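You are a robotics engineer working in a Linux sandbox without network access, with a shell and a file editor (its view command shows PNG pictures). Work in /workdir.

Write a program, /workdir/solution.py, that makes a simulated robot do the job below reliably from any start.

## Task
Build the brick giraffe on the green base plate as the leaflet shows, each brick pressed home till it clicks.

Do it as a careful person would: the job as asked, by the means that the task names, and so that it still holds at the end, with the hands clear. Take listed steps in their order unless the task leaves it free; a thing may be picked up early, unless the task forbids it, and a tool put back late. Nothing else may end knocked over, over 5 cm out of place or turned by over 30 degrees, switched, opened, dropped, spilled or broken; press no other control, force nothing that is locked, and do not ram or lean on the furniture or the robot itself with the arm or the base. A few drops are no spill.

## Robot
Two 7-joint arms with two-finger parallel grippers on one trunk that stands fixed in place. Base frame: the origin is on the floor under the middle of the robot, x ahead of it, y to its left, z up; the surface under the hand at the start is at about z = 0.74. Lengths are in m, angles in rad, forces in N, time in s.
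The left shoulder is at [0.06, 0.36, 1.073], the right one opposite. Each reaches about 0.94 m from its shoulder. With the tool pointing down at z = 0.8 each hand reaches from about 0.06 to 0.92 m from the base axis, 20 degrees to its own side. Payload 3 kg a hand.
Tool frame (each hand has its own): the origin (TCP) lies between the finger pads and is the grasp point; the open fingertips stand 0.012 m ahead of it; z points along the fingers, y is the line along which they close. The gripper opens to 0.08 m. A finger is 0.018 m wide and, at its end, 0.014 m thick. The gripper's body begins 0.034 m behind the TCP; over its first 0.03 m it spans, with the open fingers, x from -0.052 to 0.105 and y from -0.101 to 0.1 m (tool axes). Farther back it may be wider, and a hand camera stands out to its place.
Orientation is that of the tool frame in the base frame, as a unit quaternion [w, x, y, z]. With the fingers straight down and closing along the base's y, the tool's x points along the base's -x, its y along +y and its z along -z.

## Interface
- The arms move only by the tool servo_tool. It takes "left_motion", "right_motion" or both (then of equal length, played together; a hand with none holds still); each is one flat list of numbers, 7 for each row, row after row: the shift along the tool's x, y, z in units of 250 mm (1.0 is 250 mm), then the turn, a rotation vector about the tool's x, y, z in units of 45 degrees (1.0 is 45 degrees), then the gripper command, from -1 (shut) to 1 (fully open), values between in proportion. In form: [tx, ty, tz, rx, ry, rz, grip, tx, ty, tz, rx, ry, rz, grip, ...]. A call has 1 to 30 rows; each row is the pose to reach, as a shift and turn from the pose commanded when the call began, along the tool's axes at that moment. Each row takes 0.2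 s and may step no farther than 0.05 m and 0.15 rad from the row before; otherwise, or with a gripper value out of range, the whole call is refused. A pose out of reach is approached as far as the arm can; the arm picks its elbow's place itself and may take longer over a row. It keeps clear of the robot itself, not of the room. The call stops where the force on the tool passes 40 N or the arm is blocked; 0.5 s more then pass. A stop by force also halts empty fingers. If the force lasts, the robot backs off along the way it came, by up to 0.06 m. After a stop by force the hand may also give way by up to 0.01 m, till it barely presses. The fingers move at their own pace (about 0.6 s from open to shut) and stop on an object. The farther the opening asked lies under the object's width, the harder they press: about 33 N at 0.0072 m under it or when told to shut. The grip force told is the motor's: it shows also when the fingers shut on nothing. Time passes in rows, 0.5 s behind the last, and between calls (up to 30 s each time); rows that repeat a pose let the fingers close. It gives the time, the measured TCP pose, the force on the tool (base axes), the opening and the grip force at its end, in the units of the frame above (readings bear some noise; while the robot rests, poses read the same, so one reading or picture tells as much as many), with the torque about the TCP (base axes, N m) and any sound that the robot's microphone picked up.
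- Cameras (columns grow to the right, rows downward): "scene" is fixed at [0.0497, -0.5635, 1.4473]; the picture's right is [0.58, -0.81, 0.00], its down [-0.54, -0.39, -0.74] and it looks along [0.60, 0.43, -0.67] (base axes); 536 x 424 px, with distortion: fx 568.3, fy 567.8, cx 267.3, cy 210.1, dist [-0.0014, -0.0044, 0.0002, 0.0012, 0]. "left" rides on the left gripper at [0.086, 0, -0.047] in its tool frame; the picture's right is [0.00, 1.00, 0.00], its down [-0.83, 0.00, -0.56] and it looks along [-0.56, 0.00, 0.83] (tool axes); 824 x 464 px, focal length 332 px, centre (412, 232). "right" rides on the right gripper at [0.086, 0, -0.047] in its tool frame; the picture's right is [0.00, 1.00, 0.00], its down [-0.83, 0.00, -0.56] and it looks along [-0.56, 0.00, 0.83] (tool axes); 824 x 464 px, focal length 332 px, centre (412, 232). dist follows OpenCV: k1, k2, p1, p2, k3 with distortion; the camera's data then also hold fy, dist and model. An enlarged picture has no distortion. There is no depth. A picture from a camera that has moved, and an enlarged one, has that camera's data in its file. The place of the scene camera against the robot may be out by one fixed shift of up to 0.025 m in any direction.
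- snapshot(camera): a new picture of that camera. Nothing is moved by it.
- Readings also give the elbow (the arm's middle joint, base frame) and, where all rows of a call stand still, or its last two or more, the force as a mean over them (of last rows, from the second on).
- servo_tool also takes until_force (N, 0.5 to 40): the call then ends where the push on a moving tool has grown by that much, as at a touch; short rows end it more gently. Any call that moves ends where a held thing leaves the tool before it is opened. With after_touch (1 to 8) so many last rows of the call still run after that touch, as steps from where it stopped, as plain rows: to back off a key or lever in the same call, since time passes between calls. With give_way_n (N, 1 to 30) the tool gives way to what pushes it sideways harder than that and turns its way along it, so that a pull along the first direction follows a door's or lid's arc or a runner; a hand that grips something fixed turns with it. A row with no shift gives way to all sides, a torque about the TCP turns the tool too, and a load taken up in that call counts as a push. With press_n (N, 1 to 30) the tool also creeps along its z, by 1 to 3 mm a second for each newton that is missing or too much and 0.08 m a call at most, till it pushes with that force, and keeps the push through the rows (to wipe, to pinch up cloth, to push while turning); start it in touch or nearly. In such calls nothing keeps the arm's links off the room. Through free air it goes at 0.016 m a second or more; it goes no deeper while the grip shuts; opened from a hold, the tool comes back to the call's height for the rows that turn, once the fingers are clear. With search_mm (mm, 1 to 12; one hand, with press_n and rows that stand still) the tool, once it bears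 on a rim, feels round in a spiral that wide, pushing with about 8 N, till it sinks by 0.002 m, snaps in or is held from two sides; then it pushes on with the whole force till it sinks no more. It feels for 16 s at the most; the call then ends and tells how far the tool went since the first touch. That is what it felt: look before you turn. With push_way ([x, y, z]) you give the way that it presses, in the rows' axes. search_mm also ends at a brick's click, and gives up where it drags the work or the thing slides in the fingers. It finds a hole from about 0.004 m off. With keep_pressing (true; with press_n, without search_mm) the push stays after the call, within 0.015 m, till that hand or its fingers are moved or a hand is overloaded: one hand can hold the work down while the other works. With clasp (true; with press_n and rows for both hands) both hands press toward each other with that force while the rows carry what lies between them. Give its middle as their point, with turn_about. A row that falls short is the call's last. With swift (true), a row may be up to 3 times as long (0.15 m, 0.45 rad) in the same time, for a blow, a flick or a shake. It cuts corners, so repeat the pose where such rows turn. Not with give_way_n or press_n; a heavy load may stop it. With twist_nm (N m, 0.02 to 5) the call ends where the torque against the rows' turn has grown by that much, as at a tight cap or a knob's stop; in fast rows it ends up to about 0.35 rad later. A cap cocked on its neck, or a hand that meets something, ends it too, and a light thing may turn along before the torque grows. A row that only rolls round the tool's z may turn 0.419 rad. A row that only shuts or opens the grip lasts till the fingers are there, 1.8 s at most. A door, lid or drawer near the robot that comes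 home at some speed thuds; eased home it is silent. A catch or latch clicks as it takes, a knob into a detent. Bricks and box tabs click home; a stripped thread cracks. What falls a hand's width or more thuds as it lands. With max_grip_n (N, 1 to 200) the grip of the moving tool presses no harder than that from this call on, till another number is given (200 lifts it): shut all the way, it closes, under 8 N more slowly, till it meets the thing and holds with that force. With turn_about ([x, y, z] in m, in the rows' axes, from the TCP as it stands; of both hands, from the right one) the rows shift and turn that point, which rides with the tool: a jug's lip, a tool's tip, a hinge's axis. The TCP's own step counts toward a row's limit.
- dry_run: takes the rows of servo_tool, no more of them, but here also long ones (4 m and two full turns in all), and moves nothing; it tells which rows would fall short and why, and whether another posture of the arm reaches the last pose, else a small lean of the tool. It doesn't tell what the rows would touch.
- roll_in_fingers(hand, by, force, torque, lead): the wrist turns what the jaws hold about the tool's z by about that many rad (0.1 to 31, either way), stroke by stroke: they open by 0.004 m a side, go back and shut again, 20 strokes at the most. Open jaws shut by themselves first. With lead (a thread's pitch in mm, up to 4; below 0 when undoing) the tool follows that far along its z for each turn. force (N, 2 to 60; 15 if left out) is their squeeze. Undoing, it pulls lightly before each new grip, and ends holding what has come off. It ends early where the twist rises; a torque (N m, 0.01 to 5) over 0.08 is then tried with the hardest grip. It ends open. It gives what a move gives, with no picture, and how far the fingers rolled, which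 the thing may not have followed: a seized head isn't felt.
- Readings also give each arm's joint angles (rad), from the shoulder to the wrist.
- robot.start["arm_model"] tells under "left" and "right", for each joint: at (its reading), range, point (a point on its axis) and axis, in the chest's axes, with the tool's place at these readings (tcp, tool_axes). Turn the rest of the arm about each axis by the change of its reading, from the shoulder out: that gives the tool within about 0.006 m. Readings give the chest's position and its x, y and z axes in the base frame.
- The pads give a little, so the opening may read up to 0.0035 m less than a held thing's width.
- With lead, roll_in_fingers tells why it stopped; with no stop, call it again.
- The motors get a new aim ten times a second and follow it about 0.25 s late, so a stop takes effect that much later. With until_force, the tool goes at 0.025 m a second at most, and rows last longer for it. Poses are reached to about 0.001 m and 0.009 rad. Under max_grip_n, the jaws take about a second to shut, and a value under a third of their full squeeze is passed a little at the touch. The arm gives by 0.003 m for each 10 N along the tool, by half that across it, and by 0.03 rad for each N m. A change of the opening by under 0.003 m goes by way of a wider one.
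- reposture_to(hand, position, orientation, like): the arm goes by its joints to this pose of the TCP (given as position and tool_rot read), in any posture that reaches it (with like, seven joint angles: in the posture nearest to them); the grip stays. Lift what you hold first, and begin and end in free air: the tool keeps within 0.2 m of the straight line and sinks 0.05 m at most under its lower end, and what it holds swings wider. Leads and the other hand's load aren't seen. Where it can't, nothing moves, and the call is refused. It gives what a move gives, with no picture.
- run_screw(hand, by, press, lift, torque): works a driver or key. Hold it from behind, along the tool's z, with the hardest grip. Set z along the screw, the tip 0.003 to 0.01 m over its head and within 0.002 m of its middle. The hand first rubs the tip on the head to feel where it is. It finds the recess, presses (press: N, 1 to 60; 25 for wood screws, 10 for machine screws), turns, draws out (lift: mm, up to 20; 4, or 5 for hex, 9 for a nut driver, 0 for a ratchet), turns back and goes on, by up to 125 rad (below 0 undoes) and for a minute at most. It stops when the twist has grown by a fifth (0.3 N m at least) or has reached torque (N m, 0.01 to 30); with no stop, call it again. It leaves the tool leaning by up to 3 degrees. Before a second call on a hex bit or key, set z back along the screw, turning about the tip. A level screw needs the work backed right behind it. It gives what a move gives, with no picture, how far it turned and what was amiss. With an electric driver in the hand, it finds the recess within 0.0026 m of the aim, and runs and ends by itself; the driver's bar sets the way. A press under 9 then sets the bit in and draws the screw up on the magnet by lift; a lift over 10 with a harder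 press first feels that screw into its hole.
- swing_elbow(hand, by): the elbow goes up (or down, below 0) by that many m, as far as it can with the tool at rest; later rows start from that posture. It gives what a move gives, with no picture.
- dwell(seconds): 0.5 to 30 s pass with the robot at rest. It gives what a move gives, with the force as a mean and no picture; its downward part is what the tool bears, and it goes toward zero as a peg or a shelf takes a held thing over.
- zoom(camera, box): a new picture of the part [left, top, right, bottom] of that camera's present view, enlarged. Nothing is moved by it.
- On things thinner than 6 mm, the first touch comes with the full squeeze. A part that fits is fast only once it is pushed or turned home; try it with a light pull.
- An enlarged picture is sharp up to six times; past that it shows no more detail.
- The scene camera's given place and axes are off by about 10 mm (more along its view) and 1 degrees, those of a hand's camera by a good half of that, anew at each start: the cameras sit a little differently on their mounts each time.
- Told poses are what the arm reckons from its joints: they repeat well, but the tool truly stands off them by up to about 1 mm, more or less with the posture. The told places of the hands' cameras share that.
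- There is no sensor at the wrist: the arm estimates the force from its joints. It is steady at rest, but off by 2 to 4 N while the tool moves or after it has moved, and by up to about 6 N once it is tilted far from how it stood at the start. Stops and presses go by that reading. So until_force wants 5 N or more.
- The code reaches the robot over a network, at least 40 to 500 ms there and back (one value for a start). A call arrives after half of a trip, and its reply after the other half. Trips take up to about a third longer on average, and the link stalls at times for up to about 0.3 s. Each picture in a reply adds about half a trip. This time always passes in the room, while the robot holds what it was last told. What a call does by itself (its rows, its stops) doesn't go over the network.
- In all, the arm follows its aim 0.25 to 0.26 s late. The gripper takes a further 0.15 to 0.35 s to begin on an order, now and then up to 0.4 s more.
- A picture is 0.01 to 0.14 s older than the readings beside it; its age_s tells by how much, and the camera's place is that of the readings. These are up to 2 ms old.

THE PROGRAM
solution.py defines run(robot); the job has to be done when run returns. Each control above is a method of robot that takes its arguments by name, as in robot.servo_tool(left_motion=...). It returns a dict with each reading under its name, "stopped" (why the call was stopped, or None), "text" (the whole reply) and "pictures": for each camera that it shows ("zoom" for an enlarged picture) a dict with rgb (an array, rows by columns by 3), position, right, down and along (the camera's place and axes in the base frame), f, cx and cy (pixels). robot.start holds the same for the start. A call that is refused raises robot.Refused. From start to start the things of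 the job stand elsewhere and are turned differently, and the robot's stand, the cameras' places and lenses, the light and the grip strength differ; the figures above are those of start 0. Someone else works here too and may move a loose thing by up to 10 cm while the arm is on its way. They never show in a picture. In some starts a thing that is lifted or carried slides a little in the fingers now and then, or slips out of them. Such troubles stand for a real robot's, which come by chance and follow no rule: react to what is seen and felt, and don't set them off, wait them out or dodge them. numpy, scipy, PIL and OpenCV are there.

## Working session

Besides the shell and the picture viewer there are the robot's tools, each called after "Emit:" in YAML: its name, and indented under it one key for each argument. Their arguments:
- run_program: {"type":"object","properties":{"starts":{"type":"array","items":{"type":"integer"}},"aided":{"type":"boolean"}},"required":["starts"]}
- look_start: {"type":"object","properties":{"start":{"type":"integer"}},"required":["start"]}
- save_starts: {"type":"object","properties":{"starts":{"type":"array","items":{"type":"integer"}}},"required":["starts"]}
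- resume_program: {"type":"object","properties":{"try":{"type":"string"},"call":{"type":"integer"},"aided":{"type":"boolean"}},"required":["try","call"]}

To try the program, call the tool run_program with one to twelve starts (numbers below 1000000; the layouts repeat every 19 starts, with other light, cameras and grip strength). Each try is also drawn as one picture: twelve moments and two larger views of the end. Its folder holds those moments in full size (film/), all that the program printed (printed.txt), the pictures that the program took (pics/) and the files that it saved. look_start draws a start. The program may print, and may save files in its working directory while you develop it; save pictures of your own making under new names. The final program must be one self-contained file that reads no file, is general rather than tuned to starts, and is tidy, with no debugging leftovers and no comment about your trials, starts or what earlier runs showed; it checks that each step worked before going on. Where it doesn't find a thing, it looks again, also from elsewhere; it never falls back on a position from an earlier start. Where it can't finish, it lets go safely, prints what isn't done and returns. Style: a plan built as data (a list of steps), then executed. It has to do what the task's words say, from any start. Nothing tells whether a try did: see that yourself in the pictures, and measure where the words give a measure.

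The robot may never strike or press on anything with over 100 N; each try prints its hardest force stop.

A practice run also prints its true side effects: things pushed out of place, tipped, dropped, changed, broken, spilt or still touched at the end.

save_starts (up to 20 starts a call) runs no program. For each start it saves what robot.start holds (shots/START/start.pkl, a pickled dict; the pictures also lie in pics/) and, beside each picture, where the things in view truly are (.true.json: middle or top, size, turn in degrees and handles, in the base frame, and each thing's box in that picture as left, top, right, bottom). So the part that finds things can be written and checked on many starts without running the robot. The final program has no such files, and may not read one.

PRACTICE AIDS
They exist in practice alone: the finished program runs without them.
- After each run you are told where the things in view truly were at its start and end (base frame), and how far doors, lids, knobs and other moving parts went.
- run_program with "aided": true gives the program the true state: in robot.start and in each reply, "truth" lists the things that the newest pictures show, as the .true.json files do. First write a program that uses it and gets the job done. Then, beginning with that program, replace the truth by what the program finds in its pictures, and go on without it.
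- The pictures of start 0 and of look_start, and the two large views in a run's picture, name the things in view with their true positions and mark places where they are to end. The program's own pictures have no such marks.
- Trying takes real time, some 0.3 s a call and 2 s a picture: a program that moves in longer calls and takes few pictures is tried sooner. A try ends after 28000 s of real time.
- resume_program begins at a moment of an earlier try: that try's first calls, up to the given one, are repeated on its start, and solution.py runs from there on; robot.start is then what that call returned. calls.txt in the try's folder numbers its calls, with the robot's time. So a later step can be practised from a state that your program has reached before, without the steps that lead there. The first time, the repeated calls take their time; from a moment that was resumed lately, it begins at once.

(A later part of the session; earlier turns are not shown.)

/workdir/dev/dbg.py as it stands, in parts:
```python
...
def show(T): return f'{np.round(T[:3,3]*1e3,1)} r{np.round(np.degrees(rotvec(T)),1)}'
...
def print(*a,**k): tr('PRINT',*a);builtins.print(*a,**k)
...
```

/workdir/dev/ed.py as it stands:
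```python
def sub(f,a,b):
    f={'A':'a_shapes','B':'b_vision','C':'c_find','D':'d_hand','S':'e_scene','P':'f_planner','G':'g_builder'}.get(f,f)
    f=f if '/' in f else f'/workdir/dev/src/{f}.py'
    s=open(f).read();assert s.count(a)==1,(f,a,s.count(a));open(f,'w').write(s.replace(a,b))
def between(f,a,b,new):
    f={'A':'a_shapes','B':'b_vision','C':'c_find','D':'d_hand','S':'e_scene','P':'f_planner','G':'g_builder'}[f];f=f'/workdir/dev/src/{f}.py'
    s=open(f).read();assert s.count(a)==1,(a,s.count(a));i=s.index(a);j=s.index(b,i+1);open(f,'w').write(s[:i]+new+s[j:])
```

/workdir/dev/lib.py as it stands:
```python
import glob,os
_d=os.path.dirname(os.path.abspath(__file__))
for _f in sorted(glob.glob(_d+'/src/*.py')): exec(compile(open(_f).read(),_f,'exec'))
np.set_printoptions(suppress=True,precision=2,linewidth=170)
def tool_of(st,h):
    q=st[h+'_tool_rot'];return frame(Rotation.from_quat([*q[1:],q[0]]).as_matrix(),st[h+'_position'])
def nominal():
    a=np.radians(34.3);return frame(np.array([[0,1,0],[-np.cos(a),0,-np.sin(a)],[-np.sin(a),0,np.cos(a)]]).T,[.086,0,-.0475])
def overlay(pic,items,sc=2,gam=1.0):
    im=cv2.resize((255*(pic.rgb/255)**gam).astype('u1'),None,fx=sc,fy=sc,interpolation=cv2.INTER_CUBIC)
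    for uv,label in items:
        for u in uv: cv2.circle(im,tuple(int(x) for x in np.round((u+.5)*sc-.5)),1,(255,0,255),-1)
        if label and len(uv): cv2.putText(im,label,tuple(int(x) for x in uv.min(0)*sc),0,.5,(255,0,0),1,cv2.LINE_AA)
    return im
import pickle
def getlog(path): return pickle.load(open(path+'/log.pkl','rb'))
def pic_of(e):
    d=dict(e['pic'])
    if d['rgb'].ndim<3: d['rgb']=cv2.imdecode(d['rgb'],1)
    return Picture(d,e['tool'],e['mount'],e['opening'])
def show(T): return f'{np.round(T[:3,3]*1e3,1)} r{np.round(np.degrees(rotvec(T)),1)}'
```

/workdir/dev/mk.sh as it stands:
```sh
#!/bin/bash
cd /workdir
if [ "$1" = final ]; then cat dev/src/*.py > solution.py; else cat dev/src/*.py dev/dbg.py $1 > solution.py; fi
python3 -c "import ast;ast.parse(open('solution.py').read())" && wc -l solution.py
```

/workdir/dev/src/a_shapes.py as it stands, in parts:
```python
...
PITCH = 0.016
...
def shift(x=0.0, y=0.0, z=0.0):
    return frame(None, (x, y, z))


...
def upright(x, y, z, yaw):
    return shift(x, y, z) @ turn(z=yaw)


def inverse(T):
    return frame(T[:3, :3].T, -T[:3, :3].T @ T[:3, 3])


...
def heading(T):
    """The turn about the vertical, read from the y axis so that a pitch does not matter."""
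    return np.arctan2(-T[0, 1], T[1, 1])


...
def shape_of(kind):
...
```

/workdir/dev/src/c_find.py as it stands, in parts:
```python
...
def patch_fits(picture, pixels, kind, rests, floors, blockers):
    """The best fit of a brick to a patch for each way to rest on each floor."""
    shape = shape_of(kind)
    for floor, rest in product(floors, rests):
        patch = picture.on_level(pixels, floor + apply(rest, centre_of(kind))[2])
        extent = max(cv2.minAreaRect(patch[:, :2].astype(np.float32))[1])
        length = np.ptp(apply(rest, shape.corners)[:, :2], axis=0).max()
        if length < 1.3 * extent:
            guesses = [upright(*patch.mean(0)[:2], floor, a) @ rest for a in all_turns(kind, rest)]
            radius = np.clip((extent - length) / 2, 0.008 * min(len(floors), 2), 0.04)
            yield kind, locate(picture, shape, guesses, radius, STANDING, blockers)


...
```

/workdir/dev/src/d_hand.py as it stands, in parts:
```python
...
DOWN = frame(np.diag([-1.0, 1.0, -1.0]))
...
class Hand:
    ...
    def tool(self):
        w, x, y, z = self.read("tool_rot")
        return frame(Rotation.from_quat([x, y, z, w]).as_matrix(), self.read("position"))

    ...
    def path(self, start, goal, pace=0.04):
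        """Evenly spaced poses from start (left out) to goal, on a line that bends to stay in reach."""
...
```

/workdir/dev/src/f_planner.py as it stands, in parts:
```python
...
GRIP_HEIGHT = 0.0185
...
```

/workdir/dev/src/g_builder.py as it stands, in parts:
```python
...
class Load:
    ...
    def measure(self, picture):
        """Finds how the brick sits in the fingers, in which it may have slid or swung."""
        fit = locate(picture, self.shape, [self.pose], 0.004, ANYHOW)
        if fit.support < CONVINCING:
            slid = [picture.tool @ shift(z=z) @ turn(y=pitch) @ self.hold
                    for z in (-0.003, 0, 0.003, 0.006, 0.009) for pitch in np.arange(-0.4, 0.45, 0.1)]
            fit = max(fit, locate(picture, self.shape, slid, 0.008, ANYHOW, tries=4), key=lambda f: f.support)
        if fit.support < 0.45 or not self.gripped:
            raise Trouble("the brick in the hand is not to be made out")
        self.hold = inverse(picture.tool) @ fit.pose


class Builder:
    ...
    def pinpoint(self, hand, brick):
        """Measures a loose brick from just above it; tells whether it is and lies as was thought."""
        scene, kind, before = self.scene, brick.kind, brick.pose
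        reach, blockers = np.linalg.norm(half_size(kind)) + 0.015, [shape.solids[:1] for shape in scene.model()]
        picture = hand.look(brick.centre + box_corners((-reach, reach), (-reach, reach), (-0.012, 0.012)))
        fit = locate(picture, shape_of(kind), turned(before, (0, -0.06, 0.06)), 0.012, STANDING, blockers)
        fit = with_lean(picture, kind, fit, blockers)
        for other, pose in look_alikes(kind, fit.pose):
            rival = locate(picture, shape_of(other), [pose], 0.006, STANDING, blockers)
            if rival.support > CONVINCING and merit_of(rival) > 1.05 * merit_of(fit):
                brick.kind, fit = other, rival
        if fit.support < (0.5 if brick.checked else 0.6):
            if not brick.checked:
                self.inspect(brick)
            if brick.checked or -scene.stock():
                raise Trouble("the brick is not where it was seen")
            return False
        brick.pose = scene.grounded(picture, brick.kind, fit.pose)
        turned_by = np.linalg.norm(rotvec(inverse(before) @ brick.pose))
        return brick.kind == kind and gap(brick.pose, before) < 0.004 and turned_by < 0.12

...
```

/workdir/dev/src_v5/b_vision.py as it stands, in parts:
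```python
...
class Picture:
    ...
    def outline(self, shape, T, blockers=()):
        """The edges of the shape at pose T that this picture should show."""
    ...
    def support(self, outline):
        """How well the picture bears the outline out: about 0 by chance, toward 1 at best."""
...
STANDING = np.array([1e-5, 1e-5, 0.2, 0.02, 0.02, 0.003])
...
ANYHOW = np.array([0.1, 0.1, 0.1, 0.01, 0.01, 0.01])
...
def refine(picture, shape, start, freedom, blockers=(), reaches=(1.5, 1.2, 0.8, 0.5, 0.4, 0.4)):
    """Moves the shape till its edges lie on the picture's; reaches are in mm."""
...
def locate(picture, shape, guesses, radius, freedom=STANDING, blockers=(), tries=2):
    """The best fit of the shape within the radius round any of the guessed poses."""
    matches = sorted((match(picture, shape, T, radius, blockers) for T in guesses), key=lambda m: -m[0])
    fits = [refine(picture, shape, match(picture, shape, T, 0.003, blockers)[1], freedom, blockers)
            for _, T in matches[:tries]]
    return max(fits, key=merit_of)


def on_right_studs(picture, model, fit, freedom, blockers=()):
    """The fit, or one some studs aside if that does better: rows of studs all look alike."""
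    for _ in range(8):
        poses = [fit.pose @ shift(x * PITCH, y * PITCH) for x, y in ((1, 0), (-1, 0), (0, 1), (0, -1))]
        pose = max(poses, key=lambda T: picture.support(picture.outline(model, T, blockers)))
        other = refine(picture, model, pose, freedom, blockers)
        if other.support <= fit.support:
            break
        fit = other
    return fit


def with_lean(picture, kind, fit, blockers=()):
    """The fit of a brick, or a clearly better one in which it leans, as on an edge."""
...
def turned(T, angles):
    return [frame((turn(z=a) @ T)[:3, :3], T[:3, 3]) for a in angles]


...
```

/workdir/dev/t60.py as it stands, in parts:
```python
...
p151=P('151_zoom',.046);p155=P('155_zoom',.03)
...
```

View /workdir/dev/m1.png

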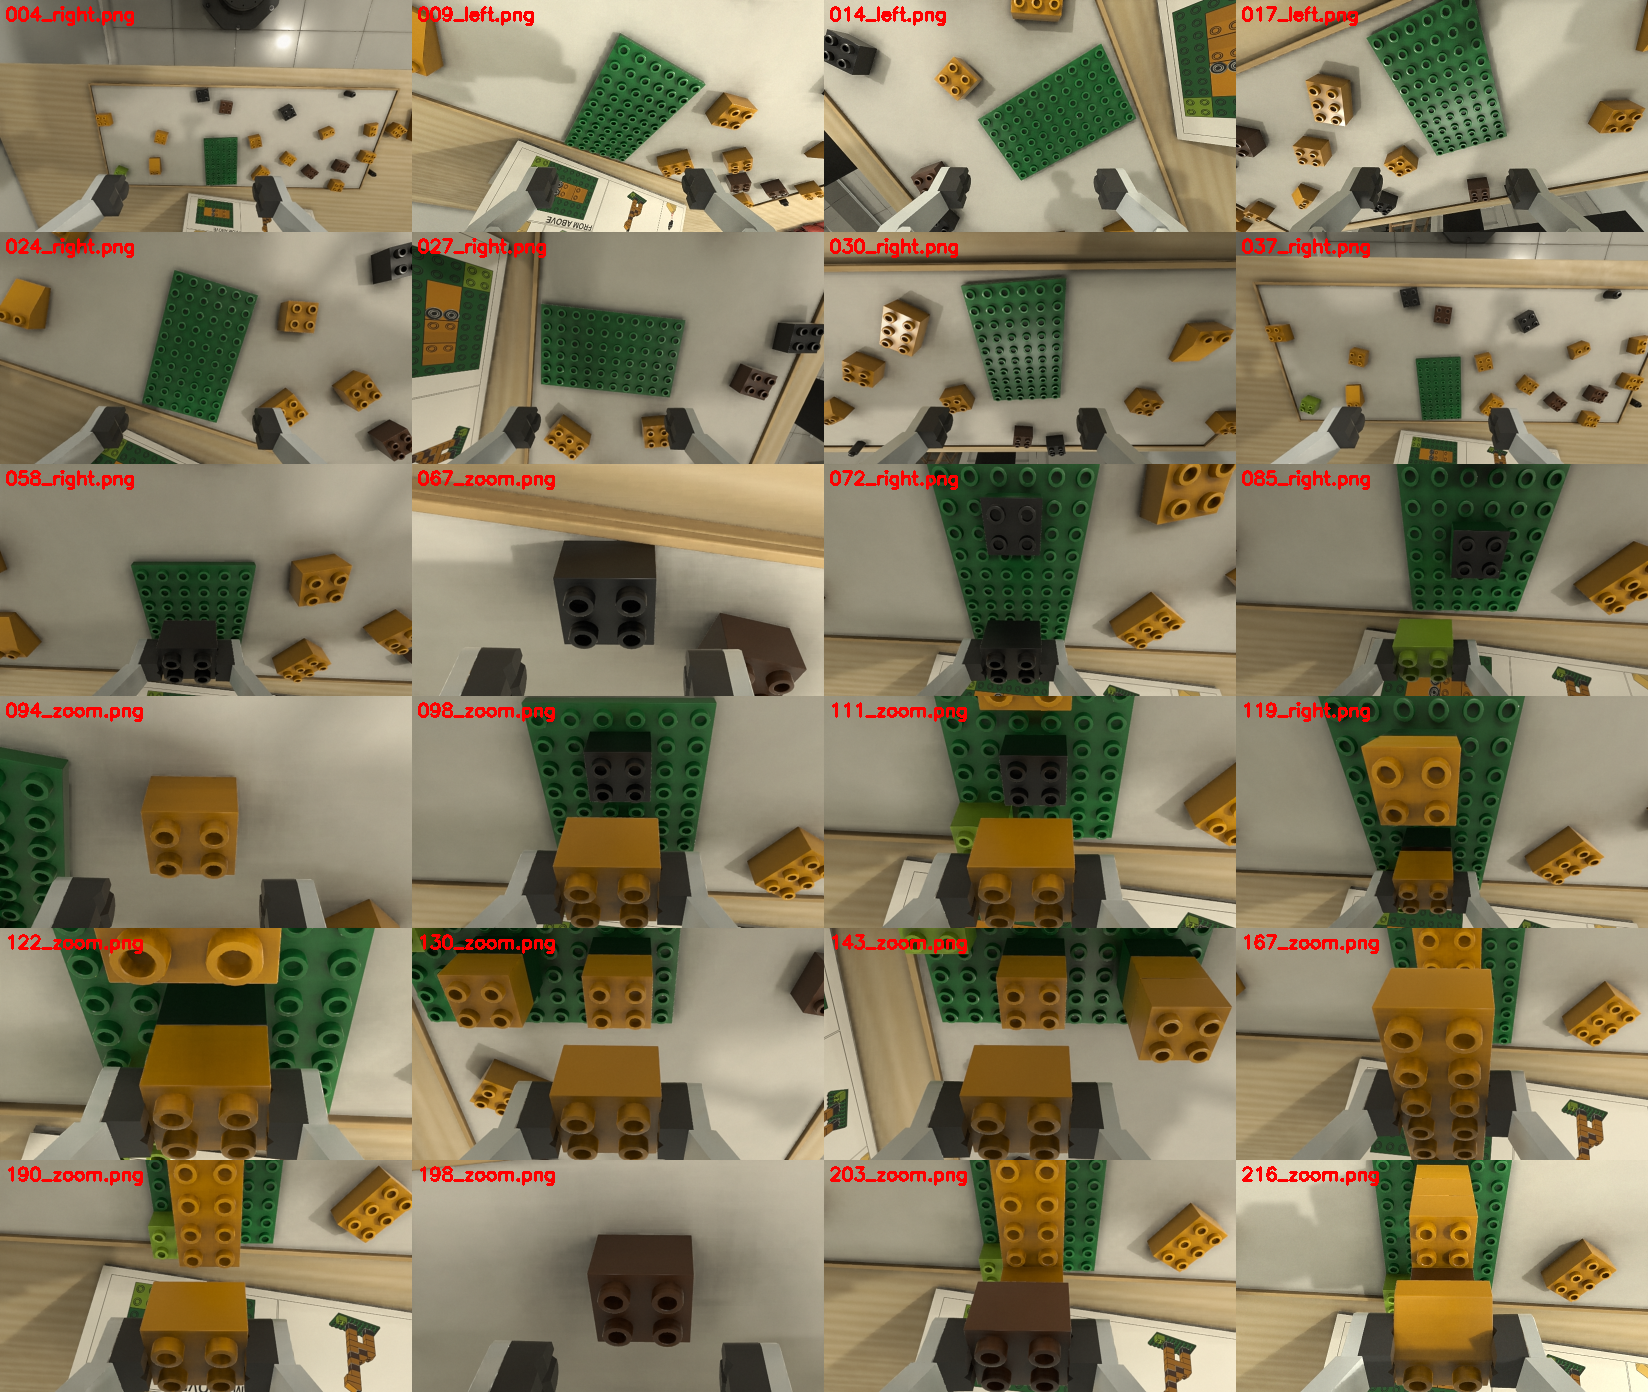

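```bash
cd /workdir; python3 - <<'E'
import sys;sys.path.insert(0,'dev')
from ed import *
sub('B','''def on_right_studs(picture, model, fit, freedom, blockers=()):
    """The fit, or one some studs aside if that does better: rows of studs all look alike."""
    for _ in range(8):
        poses = [fit.pose @ shift(x * PITCH, y * PITCH) for x, y in ((1, 0), (-1, 0), (0, 1), (0, -1))]
        pose = max(poses, key=lambda T: picture.support(picture.outline(model, T, blockers)))
        other = refine(picture, model, pose, freedom, blockers)
        if other.support <= fit.support:
''','''def on_right_studs(picture, shape, fit, freedom, blockers=()):
    """The fit, or one some studs aside if that does better: rows of studs all look alike."""
    for _ in range(8):
        poses = [fit.pose @ shift(x * PITCH, y * PITCH) for x, y in ((1, 0), (-1, 0), (0, 1), (0, -1))]
        pose = max(poses, key=lambda T: picture.support(picture.outline(shape, T, blockers)))
        other = refine(picture, shape, pose, freedom, blockers)
        if other.support <= fit.support or other.seen < fit.seen / 2:
''')
sub('C','''            yield kind, locate(picture, shape, guesses, radius, STANDING, blockers)
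''','''            fit = locate(picture, shape, guesses, radius, STANDING, blockers)
            yield kind, on_right_studs(picture, shape, fit, STANDING, blockers) if rest[2, 2] == 1 else fit
''')
sub('G','''        fit = with_lean(picture, kind, fit, blockers)
''','''        fit = with_lean(picture, kind, on_right_studs(picture, shape_of(kind), fit, STANDING, blockers), blockers)
''')
sub('G','''key=lambda f: f.support)
        if fit.support < 0.45 or not self.gripped:
''','''key=lambda f: f.support)
        fit = on_right_studs(picture, self.shape, fit, ANYHOW)
        if fit.support < 0.45 or not self.gripped:
''')
E
python3 dev/t60.py | sed -n '/---/,$p'; ls dev; ls shots
```

```text
---
yellow 2x2 [611.9 176.7 747. ] r[ 0.  -0.  73.9] 0.24
yellow 2x6 [503.5 152.  748.3] r[-0.  -0.  64.4] 0.619
   -1 0.63 1.14 [496.5 137.6 748.2] r[-0.  -0.  64.4] 0.33190648666447153
   0 0.84 1.14 [503.5 152.  748.2] r[-0.  -0.  64.4] 0.45308022922636104
   1 0.63 1.15 [510.4 166.4 748.3] r[-0.  -0.  64.4] 0.4255009107468124
black horn [645.   51.  744.3] r[-0.  0. -0.] 0.066
[505.1 147.6 749. ] r[  -0.   -0. -116.]
cal.pkl
calzoom.png
closeset.pkl
dbg.py
e.py
ed.py
exp2.py
exp3.py
exp4.py
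exp5.py
exp6.py
exp7.py
exp8.py
exp9.py
explib.py
final_v5.py
geo0.py
hl.sh
hoverz.png
lib.py
m1.png
m2.png
mc.py
mc1.txt
mc2.py
mc2.txt
mc3.py
mc4.out
mc4.py
mc4b.out
mc5.py
mk.sh
mkset.py
mont.py
o0.txt
o1.txt
o2.txt
press.pkl
presses.py
simplan.py
src
src_v1
src_v2
src_v3
src_v4
src_v5
t1.py
t10.py
t11.py
t12.py
t13.py
t14.py
t15.py
t16.py
t17.py
t18.py
t19.py
t2.py
t20.py
t21.py
t22.py
t23.py
t24.py
t25.py
t26.py
t27.py
t28.py
t29.py
t3.py
t30.py
t31.py
t32.py
t33.py
t4.py
t40.py
t41.out
t41.py
t41_1.pkl
t41_2.pkl
t42.py
t43.py
t5.py
t50.py
t51.py
t6.py
t60.py
t61.py
t7.py
t8.py
t9.py
top.py
tr.sh
v.py
0
1
10
11
12
13
14
15
16
17
18
2
3
4
5
6
7
8
9
```

```bash
cd /workdir; python3 - <<'E'
import sys;sys.path.insert(0,'dev')
from ed import *
sub('C','''STANDING, blockers) if rest[2, 2] == 1 else fit''','''STANDING, blockers) if kind == "2x6" else fit''')
E
cat >> dev/t60.py <<'E'
print('=== guards')
g=upright(*p151.tool[:2,3],.749,heading(p151.tool))
f=on_right_studs(p151,s,locate(p151,s,turned(g,(0,-.06,.06)),.012),STANDING);print(f.support,show(inverse(g)@f.pose))
g=p155.tool@inverse(shift(0,0,GRIP_HEIGHT)@DOWN)
f=on_right_studs(p155,s,locate(p155,s,[g],.004,ANYHOW),ANYHOW);print(f.support,show(inverse(g)@f.pose))
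E
python3 dev/t60.py | sed -n '/---/,$p'; dev/mk.sh
```

```text
---
black horn [645.   51.  744.3] r[-0.  0. -0.] 0.066
yellow 2x2 [611.9 176.7 747. ] r[ 0.  -0.  73.9] 0.24
yellow 2x6 [503.5 152.  748.3] r[-0.  -0.  64.4] 0.619
   -1 0.63 1.14 [496.5 137.6 748.2] r[-0.  -0.  64.4] 0.33190648666447153
   0 0.84 1.14 [503.5 152.  748.2] r[-0.  -0.  64.4] 0.45308022922636104
   1 0.63 1.15 [510.4 166.4 748.3] r[-0.  -0.  64.4] 0.4255009107468124
[505.1 147.6 749. ] r[  -0.   -0. -116.]
=== guards
0.8446762575484723 [15.5 -0.3 -0.2] r[ 0.  -0.   0.3]
0.8273780887652041 [17.   0.3  0.4] r[-0.2 -0.1  0.4]
1979 solution.py
```

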